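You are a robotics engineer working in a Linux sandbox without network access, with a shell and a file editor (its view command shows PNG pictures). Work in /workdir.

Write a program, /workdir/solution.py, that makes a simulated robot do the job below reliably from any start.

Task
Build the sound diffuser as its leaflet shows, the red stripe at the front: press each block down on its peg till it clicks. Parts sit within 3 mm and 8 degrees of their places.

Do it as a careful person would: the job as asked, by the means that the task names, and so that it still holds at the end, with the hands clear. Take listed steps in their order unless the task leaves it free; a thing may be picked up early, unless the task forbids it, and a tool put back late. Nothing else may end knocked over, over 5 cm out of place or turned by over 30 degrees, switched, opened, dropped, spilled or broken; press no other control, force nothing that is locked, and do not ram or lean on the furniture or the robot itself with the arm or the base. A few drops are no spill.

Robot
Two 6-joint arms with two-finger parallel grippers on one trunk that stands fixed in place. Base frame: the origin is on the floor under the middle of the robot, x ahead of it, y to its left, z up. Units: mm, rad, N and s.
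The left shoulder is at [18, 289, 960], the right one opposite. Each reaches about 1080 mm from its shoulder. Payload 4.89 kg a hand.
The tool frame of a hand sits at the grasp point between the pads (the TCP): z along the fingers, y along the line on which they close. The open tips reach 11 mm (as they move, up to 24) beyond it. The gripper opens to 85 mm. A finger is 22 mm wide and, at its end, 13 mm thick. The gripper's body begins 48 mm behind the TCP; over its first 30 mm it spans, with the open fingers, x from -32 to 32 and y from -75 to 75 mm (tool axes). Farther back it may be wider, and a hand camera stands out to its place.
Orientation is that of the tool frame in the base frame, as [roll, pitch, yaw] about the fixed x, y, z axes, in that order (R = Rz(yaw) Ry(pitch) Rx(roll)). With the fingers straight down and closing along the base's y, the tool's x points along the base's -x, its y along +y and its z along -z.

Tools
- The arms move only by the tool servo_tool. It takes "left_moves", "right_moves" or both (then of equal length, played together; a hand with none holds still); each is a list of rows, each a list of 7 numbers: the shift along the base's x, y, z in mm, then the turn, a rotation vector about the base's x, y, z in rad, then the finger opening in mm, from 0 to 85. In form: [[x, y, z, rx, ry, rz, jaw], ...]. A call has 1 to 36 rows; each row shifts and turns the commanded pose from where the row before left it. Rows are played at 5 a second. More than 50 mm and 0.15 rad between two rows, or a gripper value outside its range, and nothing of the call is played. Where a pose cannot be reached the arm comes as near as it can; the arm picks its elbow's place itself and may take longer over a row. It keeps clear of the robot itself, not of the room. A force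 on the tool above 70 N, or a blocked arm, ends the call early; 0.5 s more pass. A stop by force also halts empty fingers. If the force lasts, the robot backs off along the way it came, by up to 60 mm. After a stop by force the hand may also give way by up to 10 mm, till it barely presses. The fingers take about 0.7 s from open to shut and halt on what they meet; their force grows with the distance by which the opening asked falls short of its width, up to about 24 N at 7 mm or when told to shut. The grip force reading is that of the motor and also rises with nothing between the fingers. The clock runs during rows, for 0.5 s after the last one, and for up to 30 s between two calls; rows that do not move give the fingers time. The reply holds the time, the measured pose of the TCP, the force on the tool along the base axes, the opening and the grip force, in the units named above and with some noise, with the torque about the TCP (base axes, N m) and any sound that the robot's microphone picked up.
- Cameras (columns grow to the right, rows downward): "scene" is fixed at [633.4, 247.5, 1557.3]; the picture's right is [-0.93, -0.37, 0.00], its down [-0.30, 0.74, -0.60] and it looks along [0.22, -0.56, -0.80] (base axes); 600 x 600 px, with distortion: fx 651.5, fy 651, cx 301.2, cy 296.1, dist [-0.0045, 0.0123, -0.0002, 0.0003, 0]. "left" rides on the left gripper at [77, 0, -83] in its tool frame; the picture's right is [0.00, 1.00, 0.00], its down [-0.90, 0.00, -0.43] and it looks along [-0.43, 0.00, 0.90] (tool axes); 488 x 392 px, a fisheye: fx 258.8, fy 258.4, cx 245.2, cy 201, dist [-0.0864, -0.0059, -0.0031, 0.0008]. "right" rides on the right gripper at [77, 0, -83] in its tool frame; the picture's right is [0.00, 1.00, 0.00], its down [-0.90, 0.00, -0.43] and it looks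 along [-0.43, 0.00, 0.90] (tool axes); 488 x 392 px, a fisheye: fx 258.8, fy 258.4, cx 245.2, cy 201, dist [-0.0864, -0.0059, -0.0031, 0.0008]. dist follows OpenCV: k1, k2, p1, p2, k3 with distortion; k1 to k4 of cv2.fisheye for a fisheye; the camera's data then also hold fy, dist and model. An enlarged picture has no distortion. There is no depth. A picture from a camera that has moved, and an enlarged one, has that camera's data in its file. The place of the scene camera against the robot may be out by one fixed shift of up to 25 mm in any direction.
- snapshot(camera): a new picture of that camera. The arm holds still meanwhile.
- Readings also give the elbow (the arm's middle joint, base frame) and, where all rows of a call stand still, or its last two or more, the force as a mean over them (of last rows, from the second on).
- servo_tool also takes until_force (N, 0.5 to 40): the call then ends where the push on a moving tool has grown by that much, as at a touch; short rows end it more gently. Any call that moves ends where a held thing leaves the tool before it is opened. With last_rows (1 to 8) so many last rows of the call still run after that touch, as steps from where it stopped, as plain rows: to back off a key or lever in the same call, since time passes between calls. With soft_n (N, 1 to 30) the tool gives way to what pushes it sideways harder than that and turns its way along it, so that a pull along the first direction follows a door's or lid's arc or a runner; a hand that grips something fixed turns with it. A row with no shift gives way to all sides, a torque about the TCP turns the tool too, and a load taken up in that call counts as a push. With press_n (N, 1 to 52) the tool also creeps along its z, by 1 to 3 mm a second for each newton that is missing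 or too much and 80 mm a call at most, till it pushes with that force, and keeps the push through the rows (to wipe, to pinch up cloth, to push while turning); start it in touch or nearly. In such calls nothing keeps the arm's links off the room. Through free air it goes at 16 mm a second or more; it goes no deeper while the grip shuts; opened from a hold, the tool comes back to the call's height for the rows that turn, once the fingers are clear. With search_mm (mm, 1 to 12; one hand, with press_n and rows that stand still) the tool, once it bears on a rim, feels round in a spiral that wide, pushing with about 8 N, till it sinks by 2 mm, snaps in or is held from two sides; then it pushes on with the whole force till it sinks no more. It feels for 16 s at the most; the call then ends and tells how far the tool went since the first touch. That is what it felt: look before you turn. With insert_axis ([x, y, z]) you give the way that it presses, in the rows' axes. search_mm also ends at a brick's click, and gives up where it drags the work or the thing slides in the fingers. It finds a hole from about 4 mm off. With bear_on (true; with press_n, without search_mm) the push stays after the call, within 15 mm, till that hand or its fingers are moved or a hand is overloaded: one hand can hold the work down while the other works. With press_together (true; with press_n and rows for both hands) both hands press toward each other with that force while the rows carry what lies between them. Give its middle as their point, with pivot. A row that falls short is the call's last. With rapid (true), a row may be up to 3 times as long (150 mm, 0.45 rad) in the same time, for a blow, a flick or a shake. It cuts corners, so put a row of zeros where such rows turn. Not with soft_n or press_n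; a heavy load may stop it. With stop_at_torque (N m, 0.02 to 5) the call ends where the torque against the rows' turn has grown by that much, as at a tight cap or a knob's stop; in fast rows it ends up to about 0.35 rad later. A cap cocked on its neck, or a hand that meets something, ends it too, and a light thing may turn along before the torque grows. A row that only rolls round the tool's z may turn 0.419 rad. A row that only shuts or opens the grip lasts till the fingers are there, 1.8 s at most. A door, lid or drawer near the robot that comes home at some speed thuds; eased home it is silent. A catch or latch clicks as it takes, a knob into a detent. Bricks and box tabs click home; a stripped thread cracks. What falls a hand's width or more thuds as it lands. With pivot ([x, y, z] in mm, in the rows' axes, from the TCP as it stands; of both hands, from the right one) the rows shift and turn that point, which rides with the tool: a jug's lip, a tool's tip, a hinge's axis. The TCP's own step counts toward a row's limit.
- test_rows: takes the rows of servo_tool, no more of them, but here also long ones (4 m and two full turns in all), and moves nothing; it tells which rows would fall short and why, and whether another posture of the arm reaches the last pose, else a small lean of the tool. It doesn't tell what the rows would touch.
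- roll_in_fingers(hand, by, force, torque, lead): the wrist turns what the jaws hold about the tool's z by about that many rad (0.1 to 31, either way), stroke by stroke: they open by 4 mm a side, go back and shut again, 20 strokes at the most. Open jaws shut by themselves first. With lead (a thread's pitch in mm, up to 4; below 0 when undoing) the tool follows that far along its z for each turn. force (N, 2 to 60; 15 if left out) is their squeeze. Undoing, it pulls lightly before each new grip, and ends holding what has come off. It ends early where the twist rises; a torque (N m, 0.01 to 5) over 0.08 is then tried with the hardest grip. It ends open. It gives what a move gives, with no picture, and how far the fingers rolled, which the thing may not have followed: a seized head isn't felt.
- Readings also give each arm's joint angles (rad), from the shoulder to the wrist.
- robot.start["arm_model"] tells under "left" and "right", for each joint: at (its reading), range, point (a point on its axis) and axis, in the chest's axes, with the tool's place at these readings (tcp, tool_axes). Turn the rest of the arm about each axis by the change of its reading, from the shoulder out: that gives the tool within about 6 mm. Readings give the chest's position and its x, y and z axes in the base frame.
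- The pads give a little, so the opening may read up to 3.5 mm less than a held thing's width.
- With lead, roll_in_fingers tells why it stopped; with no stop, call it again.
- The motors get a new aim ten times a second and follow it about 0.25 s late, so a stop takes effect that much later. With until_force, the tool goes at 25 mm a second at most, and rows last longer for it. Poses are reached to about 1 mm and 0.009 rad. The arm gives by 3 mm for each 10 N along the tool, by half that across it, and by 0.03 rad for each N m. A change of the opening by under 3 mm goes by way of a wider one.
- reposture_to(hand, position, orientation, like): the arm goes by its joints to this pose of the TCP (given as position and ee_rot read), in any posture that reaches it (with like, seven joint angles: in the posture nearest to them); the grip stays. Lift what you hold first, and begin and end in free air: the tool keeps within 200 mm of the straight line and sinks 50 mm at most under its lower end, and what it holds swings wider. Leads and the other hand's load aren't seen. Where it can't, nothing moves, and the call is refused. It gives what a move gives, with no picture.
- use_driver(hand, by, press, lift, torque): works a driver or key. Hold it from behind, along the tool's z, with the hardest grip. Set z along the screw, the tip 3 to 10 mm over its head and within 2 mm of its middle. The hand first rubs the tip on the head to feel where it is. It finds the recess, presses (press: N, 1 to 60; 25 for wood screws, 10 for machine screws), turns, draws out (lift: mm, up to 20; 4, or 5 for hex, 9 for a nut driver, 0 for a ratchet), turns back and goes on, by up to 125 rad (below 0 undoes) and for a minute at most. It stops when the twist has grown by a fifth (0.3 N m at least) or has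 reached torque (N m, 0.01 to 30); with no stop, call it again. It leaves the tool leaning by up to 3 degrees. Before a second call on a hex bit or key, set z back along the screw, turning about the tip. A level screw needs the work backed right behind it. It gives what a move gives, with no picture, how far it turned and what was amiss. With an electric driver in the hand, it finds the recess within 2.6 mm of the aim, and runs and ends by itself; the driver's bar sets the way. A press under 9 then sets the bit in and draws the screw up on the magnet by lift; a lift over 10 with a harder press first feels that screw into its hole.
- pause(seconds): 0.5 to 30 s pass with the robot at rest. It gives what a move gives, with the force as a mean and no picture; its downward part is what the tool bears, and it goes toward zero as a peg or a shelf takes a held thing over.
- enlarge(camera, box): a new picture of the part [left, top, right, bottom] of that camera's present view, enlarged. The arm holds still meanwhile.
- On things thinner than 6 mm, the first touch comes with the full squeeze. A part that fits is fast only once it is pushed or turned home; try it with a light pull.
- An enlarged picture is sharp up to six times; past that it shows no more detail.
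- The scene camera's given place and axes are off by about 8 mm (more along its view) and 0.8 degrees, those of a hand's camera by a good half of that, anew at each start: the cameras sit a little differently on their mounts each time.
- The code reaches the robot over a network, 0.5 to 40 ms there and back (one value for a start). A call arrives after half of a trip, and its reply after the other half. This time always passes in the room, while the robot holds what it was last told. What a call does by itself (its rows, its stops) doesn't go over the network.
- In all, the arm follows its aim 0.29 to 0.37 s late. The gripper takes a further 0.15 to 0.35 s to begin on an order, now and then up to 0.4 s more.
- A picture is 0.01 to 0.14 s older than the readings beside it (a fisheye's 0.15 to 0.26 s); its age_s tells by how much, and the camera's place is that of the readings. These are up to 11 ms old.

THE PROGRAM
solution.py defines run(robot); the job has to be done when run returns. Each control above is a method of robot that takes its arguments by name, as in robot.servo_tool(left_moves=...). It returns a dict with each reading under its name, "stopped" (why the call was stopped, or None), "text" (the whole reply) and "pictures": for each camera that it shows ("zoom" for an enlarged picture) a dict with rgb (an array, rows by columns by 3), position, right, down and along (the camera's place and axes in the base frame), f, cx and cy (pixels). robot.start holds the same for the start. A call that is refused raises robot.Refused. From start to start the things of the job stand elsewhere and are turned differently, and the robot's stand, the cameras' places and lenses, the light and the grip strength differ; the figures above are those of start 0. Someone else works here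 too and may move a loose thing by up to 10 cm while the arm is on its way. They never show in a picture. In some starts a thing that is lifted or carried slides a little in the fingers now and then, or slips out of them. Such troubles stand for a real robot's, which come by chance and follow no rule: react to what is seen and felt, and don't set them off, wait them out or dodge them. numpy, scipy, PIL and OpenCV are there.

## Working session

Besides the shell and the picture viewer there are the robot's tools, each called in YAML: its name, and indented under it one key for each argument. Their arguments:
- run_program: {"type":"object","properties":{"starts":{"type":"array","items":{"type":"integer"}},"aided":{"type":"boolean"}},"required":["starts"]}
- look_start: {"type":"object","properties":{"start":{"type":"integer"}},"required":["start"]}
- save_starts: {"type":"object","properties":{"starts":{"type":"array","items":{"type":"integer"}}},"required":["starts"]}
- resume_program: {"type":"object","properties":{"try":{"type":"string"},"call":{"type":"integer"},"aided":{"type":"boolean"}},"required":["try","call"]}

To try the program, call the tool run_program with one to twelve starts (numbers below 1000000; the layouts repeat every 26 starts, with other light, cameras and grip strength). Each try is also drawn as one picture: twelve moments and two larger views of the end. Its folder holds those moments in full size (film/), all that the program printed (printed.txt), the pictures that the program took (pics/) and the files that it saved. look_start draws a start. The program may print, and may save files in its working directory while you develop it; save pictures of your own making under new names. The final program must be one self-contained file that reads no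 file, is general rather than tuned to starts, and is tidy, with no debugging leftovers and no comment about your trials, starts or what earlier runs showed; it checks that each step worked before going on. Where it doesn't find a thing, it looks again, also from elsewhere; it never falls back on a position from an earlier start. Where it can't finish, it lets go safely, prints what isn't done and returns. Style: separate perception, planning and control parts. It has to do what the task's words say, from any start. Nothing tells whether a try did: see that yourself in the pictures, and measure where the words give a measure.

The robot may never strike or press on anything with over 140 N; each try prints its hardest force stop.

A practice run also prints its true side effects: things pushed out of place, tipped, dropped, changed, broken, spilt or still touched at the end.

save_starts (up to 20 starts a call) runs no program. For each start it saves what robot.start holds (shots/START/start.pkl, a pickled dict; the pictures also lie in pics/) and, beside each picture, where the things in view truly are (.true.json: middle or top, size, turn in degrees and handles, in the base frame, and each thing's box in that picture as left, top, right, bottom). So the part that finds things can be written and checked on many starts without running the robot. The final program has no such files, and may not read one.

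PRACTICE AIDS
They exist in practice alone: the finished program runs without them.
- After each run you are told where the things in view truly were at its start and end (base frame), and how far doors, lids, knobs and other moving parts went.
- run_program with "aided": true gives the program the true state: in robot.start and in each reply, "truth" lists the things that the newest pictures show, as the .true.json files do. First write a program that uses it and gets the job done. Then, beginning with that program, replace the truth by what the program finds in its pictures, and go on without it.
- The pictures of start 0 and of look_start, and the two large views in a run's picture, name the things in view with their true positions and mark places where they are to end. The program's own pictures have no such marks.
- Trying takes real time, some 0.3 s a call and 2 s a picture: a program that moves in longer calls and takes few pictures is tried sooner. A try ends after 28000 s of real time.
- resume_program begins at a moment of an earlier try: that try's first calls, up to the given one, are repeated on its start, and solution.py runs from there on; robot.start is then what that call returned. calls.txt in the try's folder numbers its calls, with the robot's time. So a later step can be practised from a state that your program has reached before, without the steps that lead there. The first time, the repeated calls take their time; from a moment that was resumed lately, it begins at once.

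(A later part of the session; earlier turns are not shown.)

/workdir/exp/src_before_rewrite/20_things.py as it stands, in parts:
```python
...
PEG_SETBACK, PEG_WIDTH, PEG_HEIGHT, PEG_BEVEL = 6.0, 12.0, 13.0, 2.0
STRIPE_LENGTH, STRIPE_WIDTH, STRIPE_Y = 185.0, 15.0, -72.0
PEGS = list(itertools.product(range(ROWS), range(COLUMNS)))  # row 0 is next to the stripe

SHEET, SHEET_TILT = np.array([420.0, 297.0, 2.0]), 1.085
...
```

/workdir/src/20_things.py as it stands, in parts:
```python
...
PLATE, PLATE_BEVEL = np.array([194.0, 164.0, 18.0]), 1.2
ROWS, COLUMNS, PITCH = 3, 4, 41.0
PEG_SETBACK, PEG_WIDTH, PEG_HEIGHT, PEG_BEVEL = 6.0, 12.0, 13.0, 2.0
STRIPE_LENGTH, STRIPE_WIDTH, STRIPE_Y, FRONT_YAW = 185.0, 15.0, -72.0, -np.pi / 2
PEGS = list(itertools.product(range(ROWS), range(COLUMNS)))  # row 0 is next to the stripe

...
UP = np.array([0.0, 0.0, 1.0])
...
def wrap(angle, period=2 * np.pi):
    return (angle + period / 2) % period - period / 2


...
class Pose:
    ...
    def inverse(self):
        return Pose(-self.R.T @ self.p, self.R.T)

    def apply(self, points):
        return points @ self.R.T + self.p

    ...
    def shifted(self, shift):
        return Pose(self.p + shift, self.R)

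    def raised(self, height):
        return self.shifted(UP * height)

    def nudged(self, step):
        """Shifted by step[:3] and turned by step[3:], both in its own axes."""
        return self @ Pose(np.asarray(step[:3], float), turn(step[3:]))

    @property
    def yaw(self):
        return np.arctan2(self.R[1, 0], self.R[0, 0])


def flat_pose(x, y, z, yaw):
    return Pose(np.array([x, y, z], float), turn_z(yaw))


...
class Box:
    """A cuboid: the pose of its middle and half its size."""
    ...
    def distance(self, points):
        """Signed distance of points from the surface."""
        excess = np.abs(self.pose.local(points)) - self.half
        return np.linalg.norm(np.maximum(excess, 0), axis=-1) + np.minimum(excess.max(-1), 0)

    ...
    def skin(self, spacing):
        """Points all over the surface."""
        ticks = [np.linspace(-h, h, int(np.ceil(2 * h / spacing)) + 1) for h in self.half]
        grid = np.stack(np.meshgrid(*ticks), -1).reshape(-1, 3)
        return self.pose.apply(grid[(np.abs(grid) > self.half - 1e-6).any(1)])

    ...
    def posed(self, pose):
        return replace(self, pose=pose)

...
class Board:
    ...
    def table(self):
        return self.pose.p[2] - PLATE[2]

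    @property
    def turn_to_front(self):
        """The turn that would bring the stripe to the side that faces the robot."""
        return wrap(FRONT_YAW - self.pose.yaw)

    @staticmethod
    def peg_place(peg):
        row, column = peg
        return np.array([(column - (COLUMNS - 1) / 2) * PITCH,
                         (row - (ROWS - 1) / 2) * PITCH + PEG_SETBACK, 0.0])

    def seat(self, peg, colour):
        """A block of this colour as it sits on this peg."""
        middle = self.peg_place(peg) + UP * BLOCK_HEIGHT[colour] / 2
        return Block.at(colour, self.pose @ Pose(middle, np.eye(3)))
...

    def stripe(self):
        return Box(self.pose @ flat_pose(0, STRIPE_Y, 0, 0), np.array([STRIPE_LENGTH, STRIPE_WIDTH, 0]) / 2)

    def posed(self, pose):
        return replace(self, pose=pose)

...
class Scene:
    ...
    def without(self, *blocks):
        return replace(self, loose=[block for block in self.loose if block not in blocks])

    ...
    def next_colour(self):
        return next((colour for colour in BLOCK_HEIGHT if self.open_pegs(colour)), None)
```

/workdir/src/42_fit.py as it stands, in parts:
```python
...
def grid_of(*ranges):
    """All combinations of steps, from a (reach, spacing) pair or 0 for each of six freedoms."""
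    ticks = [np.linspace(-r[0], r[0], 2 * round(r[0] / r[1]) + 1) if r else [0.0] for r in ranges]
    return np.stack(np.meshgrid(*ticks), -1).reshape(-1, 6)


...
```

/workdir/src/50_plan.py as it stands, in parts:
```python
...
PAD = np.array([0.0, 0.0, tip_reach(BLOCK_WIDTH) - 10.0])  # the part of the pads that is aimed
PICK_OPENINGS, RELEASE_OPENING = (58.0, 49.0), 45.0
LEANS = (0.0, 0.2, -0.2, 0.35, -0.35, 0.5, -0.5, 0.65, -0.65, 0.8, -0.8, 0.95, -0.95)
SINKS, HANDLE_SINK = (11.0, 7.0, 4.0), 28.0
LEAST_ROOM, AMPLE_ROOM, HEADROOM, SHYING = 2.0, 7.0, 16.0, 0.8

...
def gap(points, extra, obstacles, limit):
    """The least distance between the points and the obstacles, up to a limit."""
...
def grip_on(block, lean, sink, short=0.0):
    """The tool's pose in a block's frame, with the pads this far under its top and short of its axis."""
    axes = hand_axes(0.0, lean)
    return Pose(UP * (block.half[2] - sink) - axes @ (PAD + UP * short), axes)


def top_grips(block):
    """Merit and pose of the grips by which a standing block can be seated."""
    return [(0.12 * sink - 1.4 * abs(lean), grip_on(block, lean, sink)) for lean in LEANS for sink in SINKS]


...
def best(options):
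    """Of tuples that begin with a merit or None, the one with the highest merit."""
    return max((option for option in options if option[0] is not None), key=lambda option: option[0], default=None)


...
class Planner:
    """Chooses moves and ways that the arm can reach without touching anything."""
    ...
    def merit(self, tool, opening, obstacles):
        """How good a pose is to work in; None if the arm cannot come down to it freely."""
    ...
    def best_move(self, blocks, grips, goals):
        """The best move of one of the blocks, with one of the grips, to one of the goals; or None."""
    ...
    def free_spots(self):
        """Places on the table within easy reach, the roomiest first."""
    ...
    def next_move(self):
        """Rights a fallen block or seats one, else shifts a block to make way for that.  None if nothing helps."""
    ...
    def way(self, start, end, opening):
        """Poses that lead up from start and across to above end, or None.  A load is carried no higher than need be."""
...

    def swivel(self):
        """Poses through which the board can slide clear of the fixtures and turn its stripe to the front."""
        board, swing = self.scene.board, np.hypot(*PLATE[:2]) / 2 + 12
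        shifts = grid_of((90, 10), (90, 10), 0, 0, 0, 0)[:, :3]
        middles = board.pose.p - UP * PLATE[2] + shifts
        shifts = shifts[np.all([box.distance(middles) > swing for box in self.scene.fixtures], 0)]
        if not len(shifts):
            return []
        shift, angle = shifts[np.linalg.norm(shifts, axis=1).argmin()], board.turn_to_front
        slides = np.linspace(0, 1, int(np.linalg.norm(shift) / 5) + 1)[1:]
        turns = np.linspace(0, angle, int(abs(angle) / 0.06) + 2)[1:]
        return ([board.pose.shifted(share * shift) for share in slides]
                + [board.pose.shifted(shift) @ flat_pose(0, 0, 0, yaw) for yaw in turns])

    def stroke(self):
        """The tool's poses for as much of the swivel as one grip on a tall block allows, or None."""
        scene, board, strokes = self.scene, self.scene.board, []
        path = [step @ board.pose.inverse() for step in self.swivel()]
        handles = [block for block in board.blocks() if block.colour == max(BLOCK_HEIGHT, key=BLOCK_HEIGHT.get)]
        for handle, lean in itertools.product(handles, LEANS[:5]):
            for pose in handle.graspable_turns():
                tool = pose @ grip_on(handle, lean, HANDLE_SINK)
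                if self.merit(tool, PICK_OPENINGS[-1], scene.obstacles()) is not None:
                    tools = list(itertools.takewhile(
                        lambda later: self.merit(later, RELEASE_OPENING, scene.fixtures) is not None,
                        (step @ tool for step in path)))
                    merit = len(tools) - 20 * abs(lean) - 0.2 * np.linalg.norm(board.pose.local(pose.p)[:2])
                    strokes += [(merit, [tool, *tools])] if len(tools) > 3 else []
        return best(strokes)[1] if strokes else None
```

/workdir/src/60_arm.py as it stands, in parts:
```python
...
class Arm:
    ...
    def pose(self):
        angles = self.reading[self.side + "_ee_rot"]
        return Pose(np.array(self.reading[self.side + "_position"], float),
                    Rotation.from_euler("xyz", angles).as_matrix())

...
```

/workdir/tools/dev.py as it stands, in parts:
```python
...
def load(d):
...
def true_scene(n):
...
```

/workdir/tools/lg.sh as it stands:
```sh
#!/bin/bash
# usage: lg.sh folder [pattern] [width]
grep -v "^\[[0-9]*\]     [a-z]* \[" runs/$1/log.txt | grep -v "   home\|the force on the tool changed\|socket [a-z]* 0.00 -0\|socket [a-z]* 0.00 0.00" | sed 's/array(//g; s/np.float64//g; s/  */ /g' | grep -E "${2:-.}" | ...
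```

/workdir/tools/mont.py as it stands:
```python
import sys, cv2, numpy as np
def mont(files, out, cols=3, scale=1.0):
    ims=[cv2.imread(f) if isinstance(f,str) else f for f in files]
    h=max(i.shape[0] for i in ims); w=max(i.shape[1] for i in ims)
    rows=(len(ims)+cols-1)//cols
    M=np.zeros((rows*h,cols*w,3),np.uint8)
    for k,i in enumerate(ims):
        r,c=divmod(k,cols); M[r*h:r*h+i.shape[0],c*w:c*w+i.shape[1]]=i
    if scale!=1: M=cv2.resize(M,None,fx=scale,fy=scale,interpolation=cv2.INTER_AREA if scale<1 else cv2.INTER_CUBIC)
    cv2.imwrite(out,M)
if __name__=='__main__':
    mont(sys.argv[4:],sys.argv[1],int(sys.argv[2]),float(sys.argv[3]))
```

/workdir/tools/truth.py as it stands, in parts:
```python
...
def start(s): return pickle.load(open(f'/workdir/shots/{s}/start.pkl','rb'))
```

```bash
cd /workdir; for s in 0 5 19 21 22 24; do echo == $s; tools/lg.sh 022_start$s . 170 | sed -n '/\] turn /,$p' | head -24; done
```

```text
== 0
[463] turn 23 tilt 0.00 [-20.34 6.35 89.13] 73 [-0.03 0.08 1.38]
[464] heard pop, pop, pop
[464] turned [-1.21 0.1 0.65] [0.02, 0.02, -0.68] [ 1.51 1.26 -1.2 ] [ -0.55 5.01 -17.59] 43.5 9
[465] press [-0.1 -0.1 -0.1] [-0.29 2.88 12.58]
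[466] press [ 0.2 0. -0.3] [-5.96 -0.08 20.58]
[468] heard snap
[468] press [0.8 0.3 1.1] [0.2 0. 1.2]
[469] press [0.9 0.3 0.6] [-2.06 0.08 20.45]
[471] press [1.2 0.2 0.4] [-4.91 -0.35 19.36]
[472] press [ 1.4 0.4 -9.6] [-2.11 0.2 21.45]
[473] heard pop
[482] work M(0.84 0.79 2619) [ 813.08 -238.25 758.47] -94.2 [-0.11 0.47 0. ] -3.2 [M(0.75 0.45 98), M(0.77 0.89 291)]
[485] pushed [ 1.08 0.49 -13.5 ] [-0.9 0.6 2.4]
[489] heard snap
[489] pushed [ -0.39 -0.95 -13.5 ] [-2.9 -0.2 2.8]
[493] pushed [ 0.06 0.87 -13.6 ] [-0.5 -0.5 3.3]
[497] pushed [ -1.01 -1.28 -13.6 ] [-1.2 -0.6 2.4]
[502] pushed [ 0.59 -0.1 -13.5 ] [-0.6 -0.2 3.5]
[507] pushed [ -0.2 0.71 -13.5 ] [-1.2 -0.9 2.4]
[512] pushed [ 0.24 -0.1 -13.4 ] [-0.2 0.1 2.6]
[514] TROUBLE a block has popped loose on its peg
[527] relocate M(0.90 0.87 4542)
[527] stock 0 12 [ 813.26 -238.01 758.47] []
[533] work M(0.87 0.81 2880) [ 813. -238.29 758.47] -94.2 [-0.26 -0.28 0. ] 0.1 [M(0.79 0.44 96), M(0.82 0.91 326)]
== 5
[377] turn 38 tilt 0.20 [22.68 46.66 89.49] 175 [0.13 0.39 0.07]
[378] heard pop, pop
[379] turned [-2.6 -0.74 4.06] [-0.01, 0.02, -0.68] [-0.48 0.37 0.3 ] [ 0.96 -0.49 -15.26] 40.1 10
[380] press [-0.1 -0.1 -0.1] [-4.51 -1.65 12.19]
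[381] press [-0.1 -0.1 -0.3] [-8.28 -1.04 28.39]
[383] press [-0.2 0. -0.3] [-4.91 -1.99 25.32]
[384] press [ 0.4 0.5 -7.8] [-3.94 -0.23 31.16]
[386] press [ 0.9 0.8 -7.4] [-1.44 0.5 2.76]
[387] press [ 0.6 0.8 -7.5] [ 0.03 -0.06 7.37]
[397] work M(0.89 0.80 2987) [ 952.58 -260.01 757.11] -140.7 [1.84 0.48 0. ] -1.4 [M(0.61 0.22 81), M(0.82 0.82 314)]
[400] pushed [-0.02 -0.61 -9.21] [-0.5 -0.3 1.2]
[404] pushed [ 0.07 0.62 -12.24] [-1. 1. 2.7]
[408] heard snap
[408] pushed [-0.09 -0.81 -9.01] [-0.2 -0.7 2.9]
[412] pushed [-1.16 -0.66 -8.36] [ 0. -0.3 2.8]
[417] pushed [ 1.19 0.43 -11.94] [ 0. -0.2 3. ]
[422] pushed [ 0.54 -0.27 -7.77] [ 0.2 -0.9 1. ]
[427] pushed [1.13 0.26 1.9 ] [ 3.1 -0.4 3.1]
[429] TROUBLE a block has popped loose on its peg
[442] relocate M(0.88 0.86 5494)
[442] stock 0 12 [ 952.64 -259.85 757.11] []
[448] work M(0.89 0.81 3020) [ 952.55 -259.97 757.11] -140.6 [-0.09 -0.12 0. ] 0.0 [M(0.54 0.29 83), M(0.75 0.76 84)]
[451] pushed [-2.68 -0.17 -9.11] [-2.4 1.1 2.6]
[455] pushed [ -0.11 -0.54 -12.24] [-0.8 0.4 2.8]
== 19
[323] turn 29 tilt 0.00 [-20.4 5.94 89.77] -94 [ 0.65 -0.09 0.13]
[324] heard pop, pop, pop
[324] turned [-0.26 1.42 0.5 ] [0.06, 0.05, 0.54] [ 0.91 -0.4 0.24] [ 1.58 2.01 15.59] 40.4 9
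[325] press [ 0. 0.3 -0.1] [-3.02 -0.59 13.29]
[326] press [ 0.4 0.4 -0.3] [-0.3 -0.3 0.8]
[328] heard snap
[328] press [ 0.5 0.6 -0.1] [-1.4 -0.4 1.6]
[329] press [ 0.5 0.6 -0.3] [-1.6 0.6 2.7]
[330] heard pop
[331] heard snap
[331] press [ 0.8 0.5 -0.3] [-0.7 0.5 0. ]
[332] press [ 0.8 0.5 -0.4] [-5.04 -0.78 20.08]
[342] work M(0.85 0.76 3009) [ 765.8 -220.15 758.93] -85.6 [1.08 0.16 0. ] 3.4 [M(0.65 0.68 126), M(0.75 0.67 419)]
[345] pushed [ 0.39 0.75 -13.86] [-0.6 1.9 2.7]
[349] pushed [ -0.22 -0.75 -13.96] [-0.8 -0.2 0.8]
[353] pushed [ -0.43 -0.01 -13.76] [-0.4 -0.8 3.2]
[357] pushed [ 1.41 1.01 -14.06] [-0.4 1.1 3.6]
[362] pushed [ -0.65 -0.37 -13.76] [ 0.1 -0.9 1.1]
[367] pushed [ -0.53 -0.1 -13.96] [-1.7 0.3 2.6]
[372] pushed [ 0.93 1.07 -13.86] [-1.8 0.7 3.2]
[374] TROUBLE a block has popped loose on its peg
[387] relocate M(0.89 0.87 4041)
[387] stock 0 12 [ 766.1 -219.77 758.93] []
[393] work M(0.85 0.78 3118) [ 765.79 -220.02 758.93] -85.6 [-0.3 -0.25 0. ] 0.1 [M(0.66 0.70 127), M(0.76 0.70 420)]
== 21
[319] turn 55 tilt 0.00 [-20.79 6.11 89.11] -179 [-0.1 -0.23 0.01]
[320] heard pop, pop, pop, pop, pop
[321] turned [-0.69 -0.57 3.48] [0.01, 0.02, 0.84] [ 0.95 -0.74 0.38] [-0.02 -5.25 21.22] 41.3 7
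[322] press [ 0.2 -0.1 -0.2] [-2.07 -0.21 14.23]
[323] heard snap
[323] press [ 1.4 0.4 -5.2] [-4.75 -0.1 21.87]
[324] heard pop
[325] press [ 1. 0.5 -5.1] [ 1.86 0.87 -0.16]
[326] press [ 1.2 0.6 -5.3] [0.06 0.54 8.11]
[328] heard snap
[328] press [ 0.7 0. -4.6] [ 0.71 -0.3 4.06]
[329] press [ 0.8 0. -4.6] [-3.28 -1.03 15.46]
[330] heard pop
[339] work M(0.88 0.84 2682) [ 858.29 -339.13 757.49] -70.2 [-0.74 0.36 0. ] 1.8 [M(0.84 0.67 70), M(0.85 0.87 328)]
[342] heard snap
[342] pushed [ 1.6 -0.49 -12.42] [-0.2 0.4 2.2]
[346] pushed [ -0.57 -0.05 -12.62] [-1. 0.3 2.9]
[350] pushed [ 0.01 0.04 -10.58] [-0.8 0.2 2.7]
[354] heard snap
[354] pushed [ 0.78 0.09 -12.52] [-1.7 -0.1 3.1]
[359] pushed [ -0.51 -0.24 -12.52] [-1. 0. 2.9]
[364] pushed [ -0.05 0.38 -12.52] [-1. 0.4 3. ]
[369] pushed [ 0.31 0.17 -12.72] [-0.2 0.2 3.2]
[371] TROUBLE a block has popped loose on its peg
== 22
[365] turn 26 tilt 0.01 [-20.05 5.31 89.22] -83 [ 0.16 -0.04 0.08]
[366] heard pop, pop
[366] turned [-0.25 0.49 0.6 ] [0.09, 0.03, 0.6] [-0.37 0.37 -0.72] [ 1.58 1.01 17.59] 40.4 10
[367] press [0. 0.1 0. ] [-2.8 -0.34 12.38]
[368] press [ 0.4 0.2 -0.4] [-8.66 -2.06 31.96]
[370] heard snap
[370] press [ 0.9 0. -0.3] [-1.97 -1.46 10.6 ]
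[371] press [ 1. 0. -0.4] [-6.94 -3.2 30.7 ]
[373] press [ 1. 0. -0.4] [-6.2 -2.78 26.69]
[374] press [ 1.9 0.1 -6.1] [-3.71 -1.5 33.27]
[384] work M(0.85 0.77 2786) [ 741.54 -196.15 758.68] -86.3 [ 1.17 -0.15 0. ] 2.7 [M(0.73 0.87 164), M(0.76 0.65 97)]
[387] pushed [ 0.23 0.47 -13.72] [ 0.4 -0.2 1. ]
[391] pushed [ 0.09 0.11 -13.62] [0.7 0.2 0.8]
[395] pushed [ -0.36 -0.42 -13.72] [-0.2 -1. 3.5]
[399] pushed [ 0.32 0.54 -13.52] [-0.8 -0.6 2.3]
[404] pushed [ -0.39 -0.85 -13.52] [-0.8 0.4 3.7]
[409] pushed [ 0.4 0.44 -13.62] [-0.4 0. 2.1]
[414] pushed [ 0.27 -0.34 -13.52] [-0.6 0.5 1.1]
[416] TROUBLE a block has popped loose on its peg
[429] relocate M(0.88 0.77 3873)
[429] stock 0 12 [ 741.97 -196.02 758.68] []
[435] work M(0.88 0.79 2863) [ 741.7 -196.11 758.68] -86.2 [-0.26 -0.09 0. ] -0.2 [M(0.74 0.70 97), M(0.80 0.62 384)]
[438] pushed [ 0.18 0.27 -13.72] [-0.3 -0.4 2.9]
[442] pushed [ 0.26 -0.14 -13.72] [-0.7 0. 1.3]
== 24
[425] turn 44 tilt 0.35 [25.37 47.45 88.95] 169 [1.47 0.61 0.46]
[426] heard pop, pop, pop, pop
[427] turned [-2.16 -1.78 2.82] [-0.07, 0.01, -0.63] [ 0.92 -2.89 0.05] [ -6.86 -0.64 -14.94] 41.0 8
[428] press [ 0. -0.1 -0.1] [-5.01 -1.93 10.93]
[429] press [ 0.6 1.1 -6.1] [-6.61 -0.76 17.96]
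[431] press [ 0.8 1.1 -5. ] [ 0.78 2.39 -0.08]
[432] press [ 0.9 0.9 -5.1] [-0.75 2.71 5.52]
[434] press [ 1.6 0.7 -4. ] [ 1.91 -1.44 0.07]
[435] press [ 1.4 0.6 -4.4] [ 0.97 -1. 8.29]
[445] work M(0.90 0.85 2587) [ 932.8 -258.03 757.95] -116.6 [2.17 1.44 0. ] -1.6 [M(0.76 0.74 52), M(0.83 0.70 78)]
[448] pushed [ 1.71 -0.9 -12.79] [-2. 0.1 2.8]
[452] pushed [-0.71 0.82 -9.85] [-0.9 1.6 2.5]
[456] heard snap
[456] pushed [ 0.95 -0.88 -10.05] [-1.1 0.8 2. ]
[460] pushed [ -1.2 -0.63 -11.14] [-0.5 1.1 2.5]
[465] pushed [ 0.49 0.45 -11.14] [-0.6 0.1 2.4]
[470] pushed [-0.53 0.03 -9.1 ] [ 0.2 -0.4 3.1]
[475] pushed [ 0.28 0.32 -12.99] [-0.8 -2.7 2.9]
[477] TROUBLE a block has popped loose on its peg
[490] relocate M(0.93 0.85 5474)
[490] stock 0 12 [ 933.19 -257.96 757.95] []
[496] work M(0.91 0.86 2733) [ 932.98 -258.13 757.95] -116.5 [-0.21 -0.17 0. ] 0.1 [M(0.68 0.70 53), M(0.84 0.74 77)]
[499] pushed [ 1.6 0.04 -13.09] [-1. -0.2 2.6]
[503] pushed [ 0.23 0.21 -9.95] [-1.5 1. 2.7]
```

View /workdir/runs/022_start0/film.png

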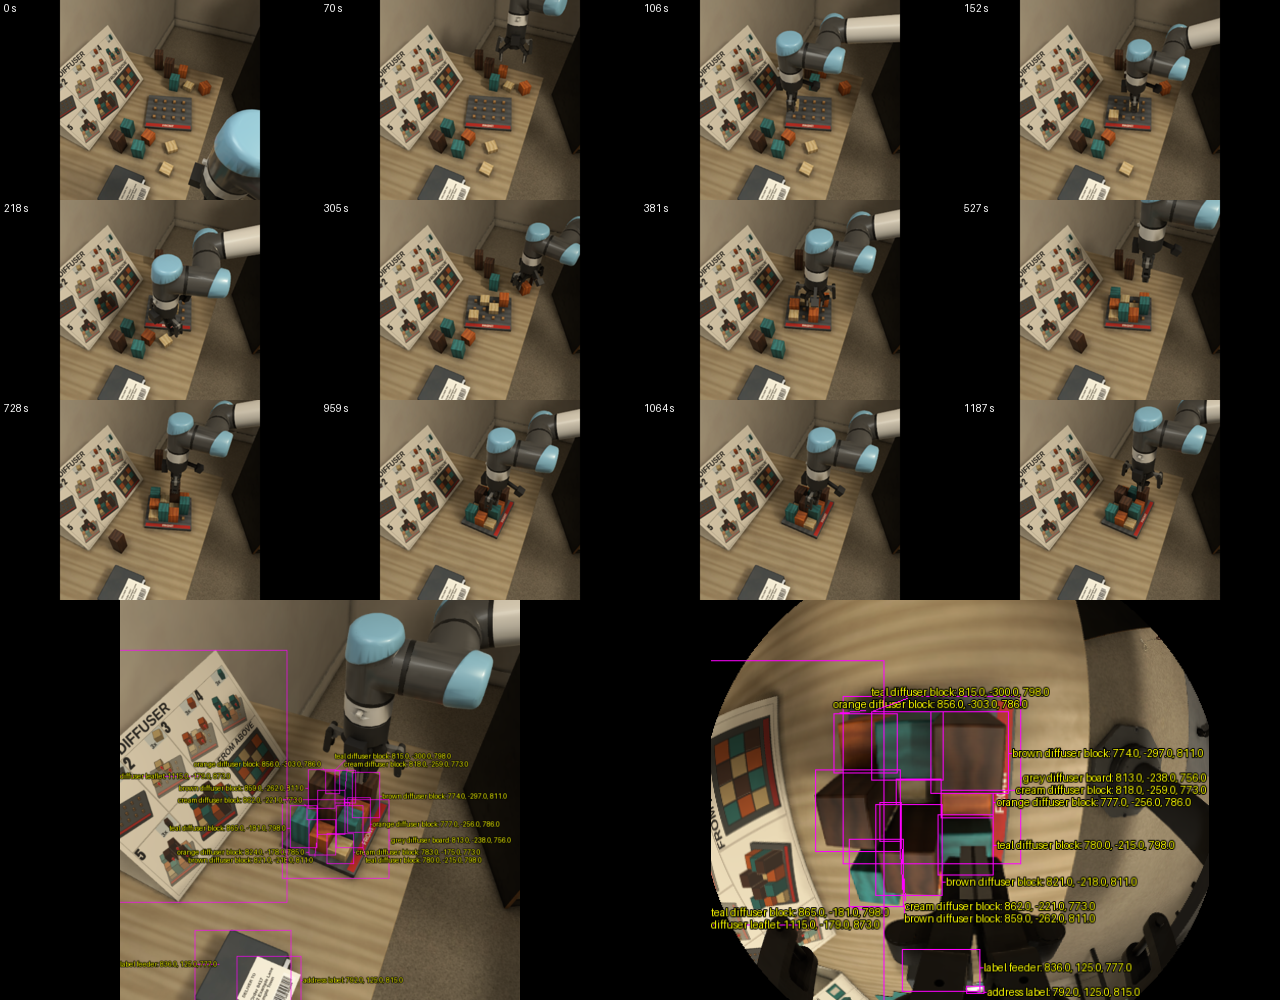

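```bash
cd /workdir; python3 - <<'E'
import json,glob
for f in glob.glob('shots/0/pics/*.true.json')[:1]+glob.glob('shots/0/pics/*scene*.true.json'):
    d=json.load(open(f)); print(f,d.keys())
    for t in d['things']:
        if 'board' in t['name'] or 'cream' in t['name'] or 'leaflet' in t['name']: print(t)
E
ls runs/022_start0 runs/022_start0/pics | head -40; ls view pics | head -50
```

```text
shots/0/pics/000_scene.true.json dict_keys(['time_s', 'things'])
{'name': 'grey diffuser board', 'centre': [812.0, -240.0, 756.0], 'size': [194.0, 164.0, 31.0], 'yaw': -163.0, 'tilt': 0, 'foot_top_z': [740.0, 771.0], 'box': [253, 286, 395, 395]}
{'name': 'cream diffuser block', 'centre': [747.0, -90.0, 755.0], 'size': [40.0, 40.0, 30.0], 'yaw': -51.0, 'tilt': 0, 'foot_top_z': [740.0, 770.0], 'box': [314, 419, 354, 464]}
{'name': 'cream diffuser block', 'centre': [777.0, -407.0, 755.0], 'size': [40.0, 40.0, 30.0], 'yaw': -101.0, 'tilt': 0, 'foot_top_z': [740.0, 770.0], 'box': [367, 241, 404, 279]}
{'name': 'cream diffuser block', 'centre': [733.0, -2.0, 755.0], 'size': [40.0, 40.0, 30.0], 'yaw': -5.0, 'tilt': 0, 'foot_top_z': [740.0, 770.0], 'box': [296, 483, 341, 534]}
shots/0/pics/000_scene.true.json dict_keys(['time_s', 'things'])
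{'name': 'grey diffuser board', 'centre': [812.0, -240.0, 756.0], 'size': [194.0, 164.0, 31.0], 'yaw': -163.0, 'tilt': 0, 'foot_top_z': [740.0, 771.0], 'box': [253, 286, 395, 395]}
{'name': 'cream diffuser block', 'centre': [747.0, -90.0, 755.0], 'size': [40.0, 40.0, 30.0], 'yaw': -51.0, 'tilt': 0, 'foot_top_z': [740.0, 770.0], 'box': [314, 419, 354, 464]}
{'name': 'cream diffuser block', 'centre': [777.0, -407.0, 755.0], 'size': [40.0, 40.0, 30.0], 'yaw': -101.0, 'tilt': 0, 'foot_top_z': [740.0, 770.0], 'box': [367, 241, 404, 279]}
{'name': 'cream diffuser block', 'centre': [733.0, -2.0, 755.0], 'size': [40.0, 40.0, 30.0], 'yaw': -5.0, 'tilt': 0, 'foot_top_z': [740.0, 770.0], 'box': [296, 483, 341, 534]}
runs/022_start0:
calls.txt
film
film.png
log.txt
pics
printed.txt
rec.pkl
solution.py
states.pkl

runs/022_start0/pics:
000_left.json
000_left.png
000_right.json
000_right.png
000_scene.json
000_scene.png
004_right.json
004_right.png
006_right.json
006_right.png
008_right.json
008_right.png
011_right.json
011_right.png
013_right.json
013_right.png
016_right.json
016_right.png
019_zoom.json
019_zoom.png
021_zoom.json
021_zoom.png
024_zoom.json
024_zoom.png
026_zoom.json
026_zoom.png
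029_zoom.json
029_zoom.png
pics:

view:
a.png
b.png
m0.png
m1.png
m2.png
m3.png
stray6.png
stray9.png
```

```bash
cd /workdir; cat > exp/t20.py <<'E'
exec(open('/workdir/tools/dev.py').read())
for n in range(26):
    kin,sc=true_scene(n); b=sc.board
    if abs(b.turn_to_front)<.3: continue
    shifts=grid_of((60,4),(60,4),0,0,0,0)[:,:3]; mid=b.pose.p-UP*9+shifts
    R=np.hypot(97,82)
    ok=np.all([f.distance(mid-UP*9)>R+8 for f in sc.fixtures],0)
    D=np.array([k.distance(mid) for k in sc.loose])-R
    out=[]
    for m in (0,4):
        cnt=(D<m).sum(0)+99*~ok+np.linalg.norm(shifts,axis=1)/100
        i=cnt.argmin(); out.append('m%d: %d at %s'%(m,cnt[i],shifts[i,:2]))
    i0=np.linalg.norm(shifts,axis=1).argmin()
    print(n,b.pose.p[:2],'%.0f'%np.degrees(b.turn_to_front),np.sort(D[:,i0])[:4].round(0),'fix %.0f'%min(f.distance(b.pose.p-UP*18)-R for f in sc.fixtures),out,'spots',len(Planner(kin,sc).free_spots()))
E
python3 exp/t20.py
```

```text
0 [ 812. -240.] 73 [ 0.  6. 13. 24.] fix 65 ['m0: 0 at [0. 0.]', 'm4: 0 at [-48.  -8.]'] spots 1
2 [ 736. -362.] -79 [ 3. 21. 24. 31.] fix 82 ['m0: 0 at [0. 0.]', 'm4: 0 at [0. 4.]'] spots 2
3 [ 780. -311.] 87 [ 2.  4.  4. 20.] fix 37 ['m0: 0 at [0. 0.]', 'm4: 0 at [-12.   8.]'] spots 4
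5 [ 949. -262.] 176 [-0. 16. 19. 50.] fix -8 ['m0: 1 at [-20.   4.]', 'm4: 1 at [-20.   8.]'] spots 5
6 [ 807. -312.] 97 [-1.  7. 18. 22.] fix 75 ['m0: 0 at [0. 4.]', 'm4: 0 at [0. 8.]'] spots 4
7 [ 946. -318.] 94 [-21.  11.  31.  54.] fix 5 ['m0: 1 at [-4.  0.]', 'm4: 1 at [-4.  0.]'] spots 5
8 [ 781. -304.] 95 [-18.   3.  12.  15.] fix 57 ['m0: 1 at [0. 0.]', 'm4: 1 at [0. 4.]'] spots 1
9 [ 745. -246.] -80 [24. 29. 30. 31.] fix 147 ['m0: 0 at [0. 0.]', 'm4: 0 at [0. 0.]'] spots 5
10 [ 865. -234.] -80 [ 6. 31. 45. 59.] fix 13 ['m0: 0 at [0. 0.]', 'm4: 0 at [0. 0.]'] spots 5
12 [ 891. -370.] 88 [-18.  22.  31.  34.] fix 3 ['m0: 0 at [-8. 20.]', 'm4: 1 at [-8.  0.]'] spots 5
14 [ 822. -319.] 94 [-21.  -6.  12.  34.] fix 7 ['m0: 1 at [-16. -20.]', 'm4: 1 at [-20. -24.]'] spots 5
19 [ 764. -220.] -95 [ 3.  3.  5. 28.] fix 61 ['m0: 0 at [0. 0.]', 'm4: 0 at [-12.   0.]'] spots 3
20 [ 720. -333.] 91 [-15. -10.  28.  41.] fix 138 ['m0: 0 at [-8. 20.]', 'm4: 0 at [-8. 24.]'] spots 5
21 [ 887. -349.] -179 [-11.  11.  28.  43.] fix -13 ['m0: 1 at [-24. -12.]', 'm4: 1 at [-24. -16.]'] spots 5
22 [ 740. -197.] -83 [-6. -0. 11. 37.] fix 83 ['m0: 0 at [-60. -12.]', 'm4: 1 at [-4. -4.]'] spots 5
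23 [ 839. -226.] 97 [ 9. 13. 33. 36.] fix 46 ['m0: 0 at [0. 0.]', 'm4: 0 at [0. 0.]'] spots 5
24 [ 931. -257.] 169 [13. 26. 45. 65.] fix 2 ['m0: 0 at [-8.  0.]', 'm4: 0 at [-8.  0.]'] spots 5
25 [ 762. -318.] 93 [-15.  -6.  13.  30.] fix 116 ['m0: 1 at [ 0. -8.]', 'm4: 1 at [  4. -12.]'] spots 4
```

```bash
cd /workdir; mkdir -p exp/src_022 && cp src/*.py exp/src_022/; python3 - <<'E'
def sub(f,a,b):
    s=open(f).read(); assert s.count(a)==1,(f,a,s.count(a)); open(f,'w').write(s.replace(a,b))
f='src/20_things.py'
sub(f,'''STRIPE_LENGTH, STRIPE_WIDTH, STRIPE_Y, FRONT_YAW = 185.0, 15.0, -72.0, -np.pi / 2
''','''STRIPE_LENGTH, STRIPE_WIDTH, STRIPE_Y = 185.0, 15.0, -72.0
FRONT_YAW, FRONT_TOLERANCE = -np.pi / 2, 0.08
''')
sub(f,'''    @staticmethod
    def peg_place(peg):''','''    @property
    def faces_front(self):
        return abs(self.turn_to_front) < FRONT_TOLERANCE

    @staticmethod
    def peg_place(peg):''')
sub(f,'''    def stripe(self):
''','''    def handles(self):
        """Each two neighbouring pegs as one cuboid, with its y running from one to the other."""
        half = np.array([PEG_WIDTH, PITCH + PEG_WIDTH, PEG_HEIGHT]) / 2
        for first, second in itertools.permutations(map(self.peg_place, PEGS), 2):
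            x, y, _ = second - first
            if np.hypot(x, y) < PITCH + 1:
                yield Box(self.pose @ flat_pose(*(first + second)[:2] / 2, half[2], np.arctan2(-x, y)), half)

    def stripe(self):
''')
f='src/50_plan.py'
sub(f,'''PICK_OPENINGS, RELEASE_OPENING = (58.0, 49.0), 45.0
''','''PICK_OPENINGS, RELEASE_OPENING, HANDLE_OPENING = (58.0, 49.0), 45.0, 64.0
''')
sub(f,'''SINKS, HANDLE_SINK = (11.0, 7.0, 4.0), 28.0''','''SINKS, HANDLE_SINK = (11.0, 7.0, 4.0), 3.0''')
s=open(f).read()
i=s.index('    def swivel(self):')
s=s[:i]+'''    def swivel(self):
        """The board's poses as it slides a little and turns its stripe to the front, and the blocks in its way."""
        scene, board, options = self.scene, self.scene.board, []
        turns = np.linspace(0, board.turn_to_front, int(abs(board.turn_to_front) / 0.06) + 2)
        rim = Box(flat_pose(0, 0, -PLATE[2] / 2, 0), PLATE / 2).skin(12)
        least = min(gap(board.pose.apply(rim), 0.0, scene.fixtures, 10.0) - 1, 9.0)
        for shift in grid_of((40, 10), (40, 10), 0, 0, 0, 0)[:, :3]:
            slides = np.linspace(0, 1, int(np.linalg.norm(shift) / 5), endpoint=False)
            path = ([board.pose.shifted(share * shift) for share in slides]
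                    + [board.pose.shifted(shift) @ flat_pose(0, 0, 0, yaw) for yaw in turns])
            swept = np.vstack([pose.apply(rim[np.abs(rim[:, :2] / PLATE[:2]).max(1) > 0.49]) for pose in path])
            if gap(swept, 0.0, scene.fixtures, 10.0) > least:
                in_way = [block for block in scene.loose if block.distance(swept).min() < SWIVEL_ROOM]
                options.append((-len(in_way) - np.linalg.norm(shift) / 45, path, in_way, swept))
        return best(options)[1:] if options else None

    def stroke(self, path):
        """The tool's poses for as much of the board's path as one grip on two of its pegs allows, or None."""
        scene, board, strokes = self.scene, self.scene.board, []
        for lean, handle in itertools.product(LEANS[:5], board.handles()):
            grip = board.pose.inverse() @ handle.pose @ grip_on(handle, lean, HANDLE_SINK - 10 * abs(lean))
            cost = 40 * abs(lean) + 0.1 * np.linalg.norm(grip.p[:2])
            if not strokes or len(path) - cost > best(strokes)[0]:
                tools = list(itertools.takewhile(
                    lambda tool: self.merit(tool, HANDLE_OPENING, scene.fixtures + scene.loose) is not None,
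                    (pose @ grip for pose in path)))
                strokes += [(len(tools) - cost, tools)] if len(tools) > min(5, len(path) - 1) else []
        return best(strokes)[1] if strokes else None

    def clearing(self, block, swept):
        """A move that shifts a block to the nearest place where it is clear of the swept points, or None."""
        scene = self.scene
        obstacles = scene.without(block).obstacles()
        shifts = sorted(grid_of((160, 10), (160, 10), 0, 0, 0, 0)[:, :3], key=np.linalg.norm)
        places = (block.posed(block.pose.shifted(shift)) for shift in shifts)
        places = (place for place in places if cv2.pointPolygonTest(scene.tabletop, tuple(place.pose.p[:2]), True) > 15
                  and place.distance(swept).min() > 2 * SWIVEL_ROOM and gap(place.skin(10), 0.0, obstacles, 20.0) > 14)
        goals = [(-0.02 * np.linalg.norm(place.pose.p - block.pose.p), place, None) for place in itertools.islice(places, 12)]
        return self.best_move([block], top_grips(block), goals)

'''
open(f,'w').write(s)
sub(f,'''LEAST_ROOM, AMPLE_ROOM, HEADROOM, SHYING = 2.0, 7.0, 16.0, 0.8''','''LEAST_ROOM, AMPLE_ROOM, SWIVEL_ROOM, HEADROOM, SHYING = 2.0, 7.0, 4.0, 16.0, 0.8''')
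E
cat > exp/t18.py <<'E'
exec(open('/workdir/tools/dev.py').read())
for n in map(int,sys.argv[1:]):
    kin,sc=true_scene(n); P=Planner(kin,sc); out=[]; p0=sc.board.pose.p; t0=time.time()
    for k in range(8):
        if sc.board.faces_front: break
        path,in_way,swept=P.swivel()
        if in_way:
            m=next(filter(None,(P.clearing(b,swept) for b in in_way)),None)
            if not m: out.append('NOCLEAR %s'%[(b.colour,b.pose.p) for b in in_way]); break
            out.append('%s %s'%(m.block.colour,(m.goal.p-m.start.p)[:2])); sc.loose=sc.without(m.block).loose+[m.block.posed(m.goal)]; continue
        T=P.stroke(path)
        if not T: out.append('FAIL'); break
        new=T[-1]@T[0].inverse()@sc.board.pose; out.append('%.0f(tilt %.2f off %.0f)'%(np.degrees(wrap(new.yaw-sc.board.pose.yaw)),np.arccos(min(1,-T[0].R[2,2])),np.linalg.norm((T[0].p-sc.board.pose.p)[:2]))); sc.board=sc.board.posed(new)
    t1=time.time(); seq=''
    for k in range(20):
        if not sc.next_colour(): break
        m=P.next_move()
        if not m: seq+='FAIL'; break
        sc.loose=sc.without(m.block).loose
        if m.peg: sc.board.built[m.peg]=m.block.colour; seq+='%d'%round(10*np.arccos(min(1,-(m.goal@m.grip).R[2,2])))
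        else: sc.loose.append(m.block.posed(m.goal)); seq+='s'
    print(n,p0[:2],out,'left %.0f'%np.degrees(sc.board.turn_to_front),'shift',(sc.board.pose.p-p0)[:2],'%.0fs'%(t1-t0),seq,flush=True)
E
(python3 exp/t18.py $(seq 0 12) > /tmp/a.txt & python3 exp/t18.py $(seq 13 25) > /tmp/b.txt; wait); cat /tmp/a.txt /tmp/b.txt
```

```text
0 [ 812. -240.] ['teal [  0. -10.]', '73(tilt 0.00 off 6)'] left 0 shift [0. 0.] 5s 00000002s4002
1 [ 776. -243.] [] left 2 shift [0. 0.] 0s 000000002022
2 [ 736. -362.] ['-79(tilt 0.00 off 6)'] left 0 shift [10.  0.] 3s 008000000000
3 [ 780. -311.] ['87(tilt 0.00 off 6)'] left 0 shift [-20.  10.] 4s 000000000002
4 [ 968. -262.] [] left -3 shift [0. 0.] 0s 224244252246
5 [ 949. -262.] ['teal [-20.   0.]', '162(tilt 0.00 off 67)'] left 14 shift [-20.  10.] 8s 004025004244
6 [ 807. -312.] ['97(tilt 0.00 off 6)'] left 0 shift [ 0. 10.] 4s 000022002025
7 [ 946. -318.] ['teal [ 0. 30.]', '94(tilt 0.00 off 25)'] left 0 shift [-10.  -0.] 5s 022022024045
8 [ 781. -304.] ['orange [ 0. 40.]', '95(tilt 0.00 off 6)'] left 0 shift [ 0. 10.] 10s 008000000002
9 [ 745. -246.] ['-80(tilt 0.00 off 6)'] left 0 shift [ 0. -0.] 2s 005000000024
10 [ 865. -234.] ['-80(tilt 0.00 off 6)'] left 0 shift [ 0. -0.] 3s 000000002024
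11 [ 760. -187.] [] left 2 shift [0. 0.] 0s 00s2002002024
12 [ 891. -370.] ['brown [-20. -30.]', '88(tilt 0.00 off 6)'] left -0 shift [-10.   0.] 5s 000000002024
13 [ 822. -254.] [] left -1 shift [0. 0.] 0s 000000004025
14 [ 822. -319.] ['orange [-40. -80.]', '94(tilt 0.00 off 6)'] left 0 shift [-30. -20.] 11s 000002000002
15 [ 743. -219.] [] left 4 shift [0. 0.] 0s 000000044026
16 [ 830. -198.] [] left -15 shift [0. 0.] 0s 000000004024
17 [ 761. -300.] [] left 2 shift [0. 0.] 0s 000000000025
18 [ 759. -193.] [] left -4 shift [0. 0.] 0s 000006002004
19 [ 764. -220.] ['-95(tilt 0.00 off 6)'] left 0 shift [-10.   0.] 3s 000005000004
20 [ 720. -333.] ['91(tilt 0.00 off 6)'] left 0 shift [-10.  30.] 4s 000006000024
21 [ 887. -349.] ['teal [-30.   0.]', '-179(tilt 0.00 off 25)'] left 0 shift [-30. -20.] 8s 000000000024
22 [ 740. -197.] ['teal [  0. -30.]', '-83(tilt 0.00 off 6)'] left 0 shift [  0. -10.] 6s 000005002004
23 [ 839. -226.] ['97(tilt 0.00 off 6)'] left 0 shift [0. 0.] 3s 002000002025
24 [ 931. -257.] ['152(tilt 0.00 off 6)'] left 17 shift [-10. -10.] 4s 002022004026
25 [ 762. -318.] ['orange [  0. -40.]', '93(tilt 0.00 off 6)'] left 0 shift [  0. -10.] 8s 000000022222
```

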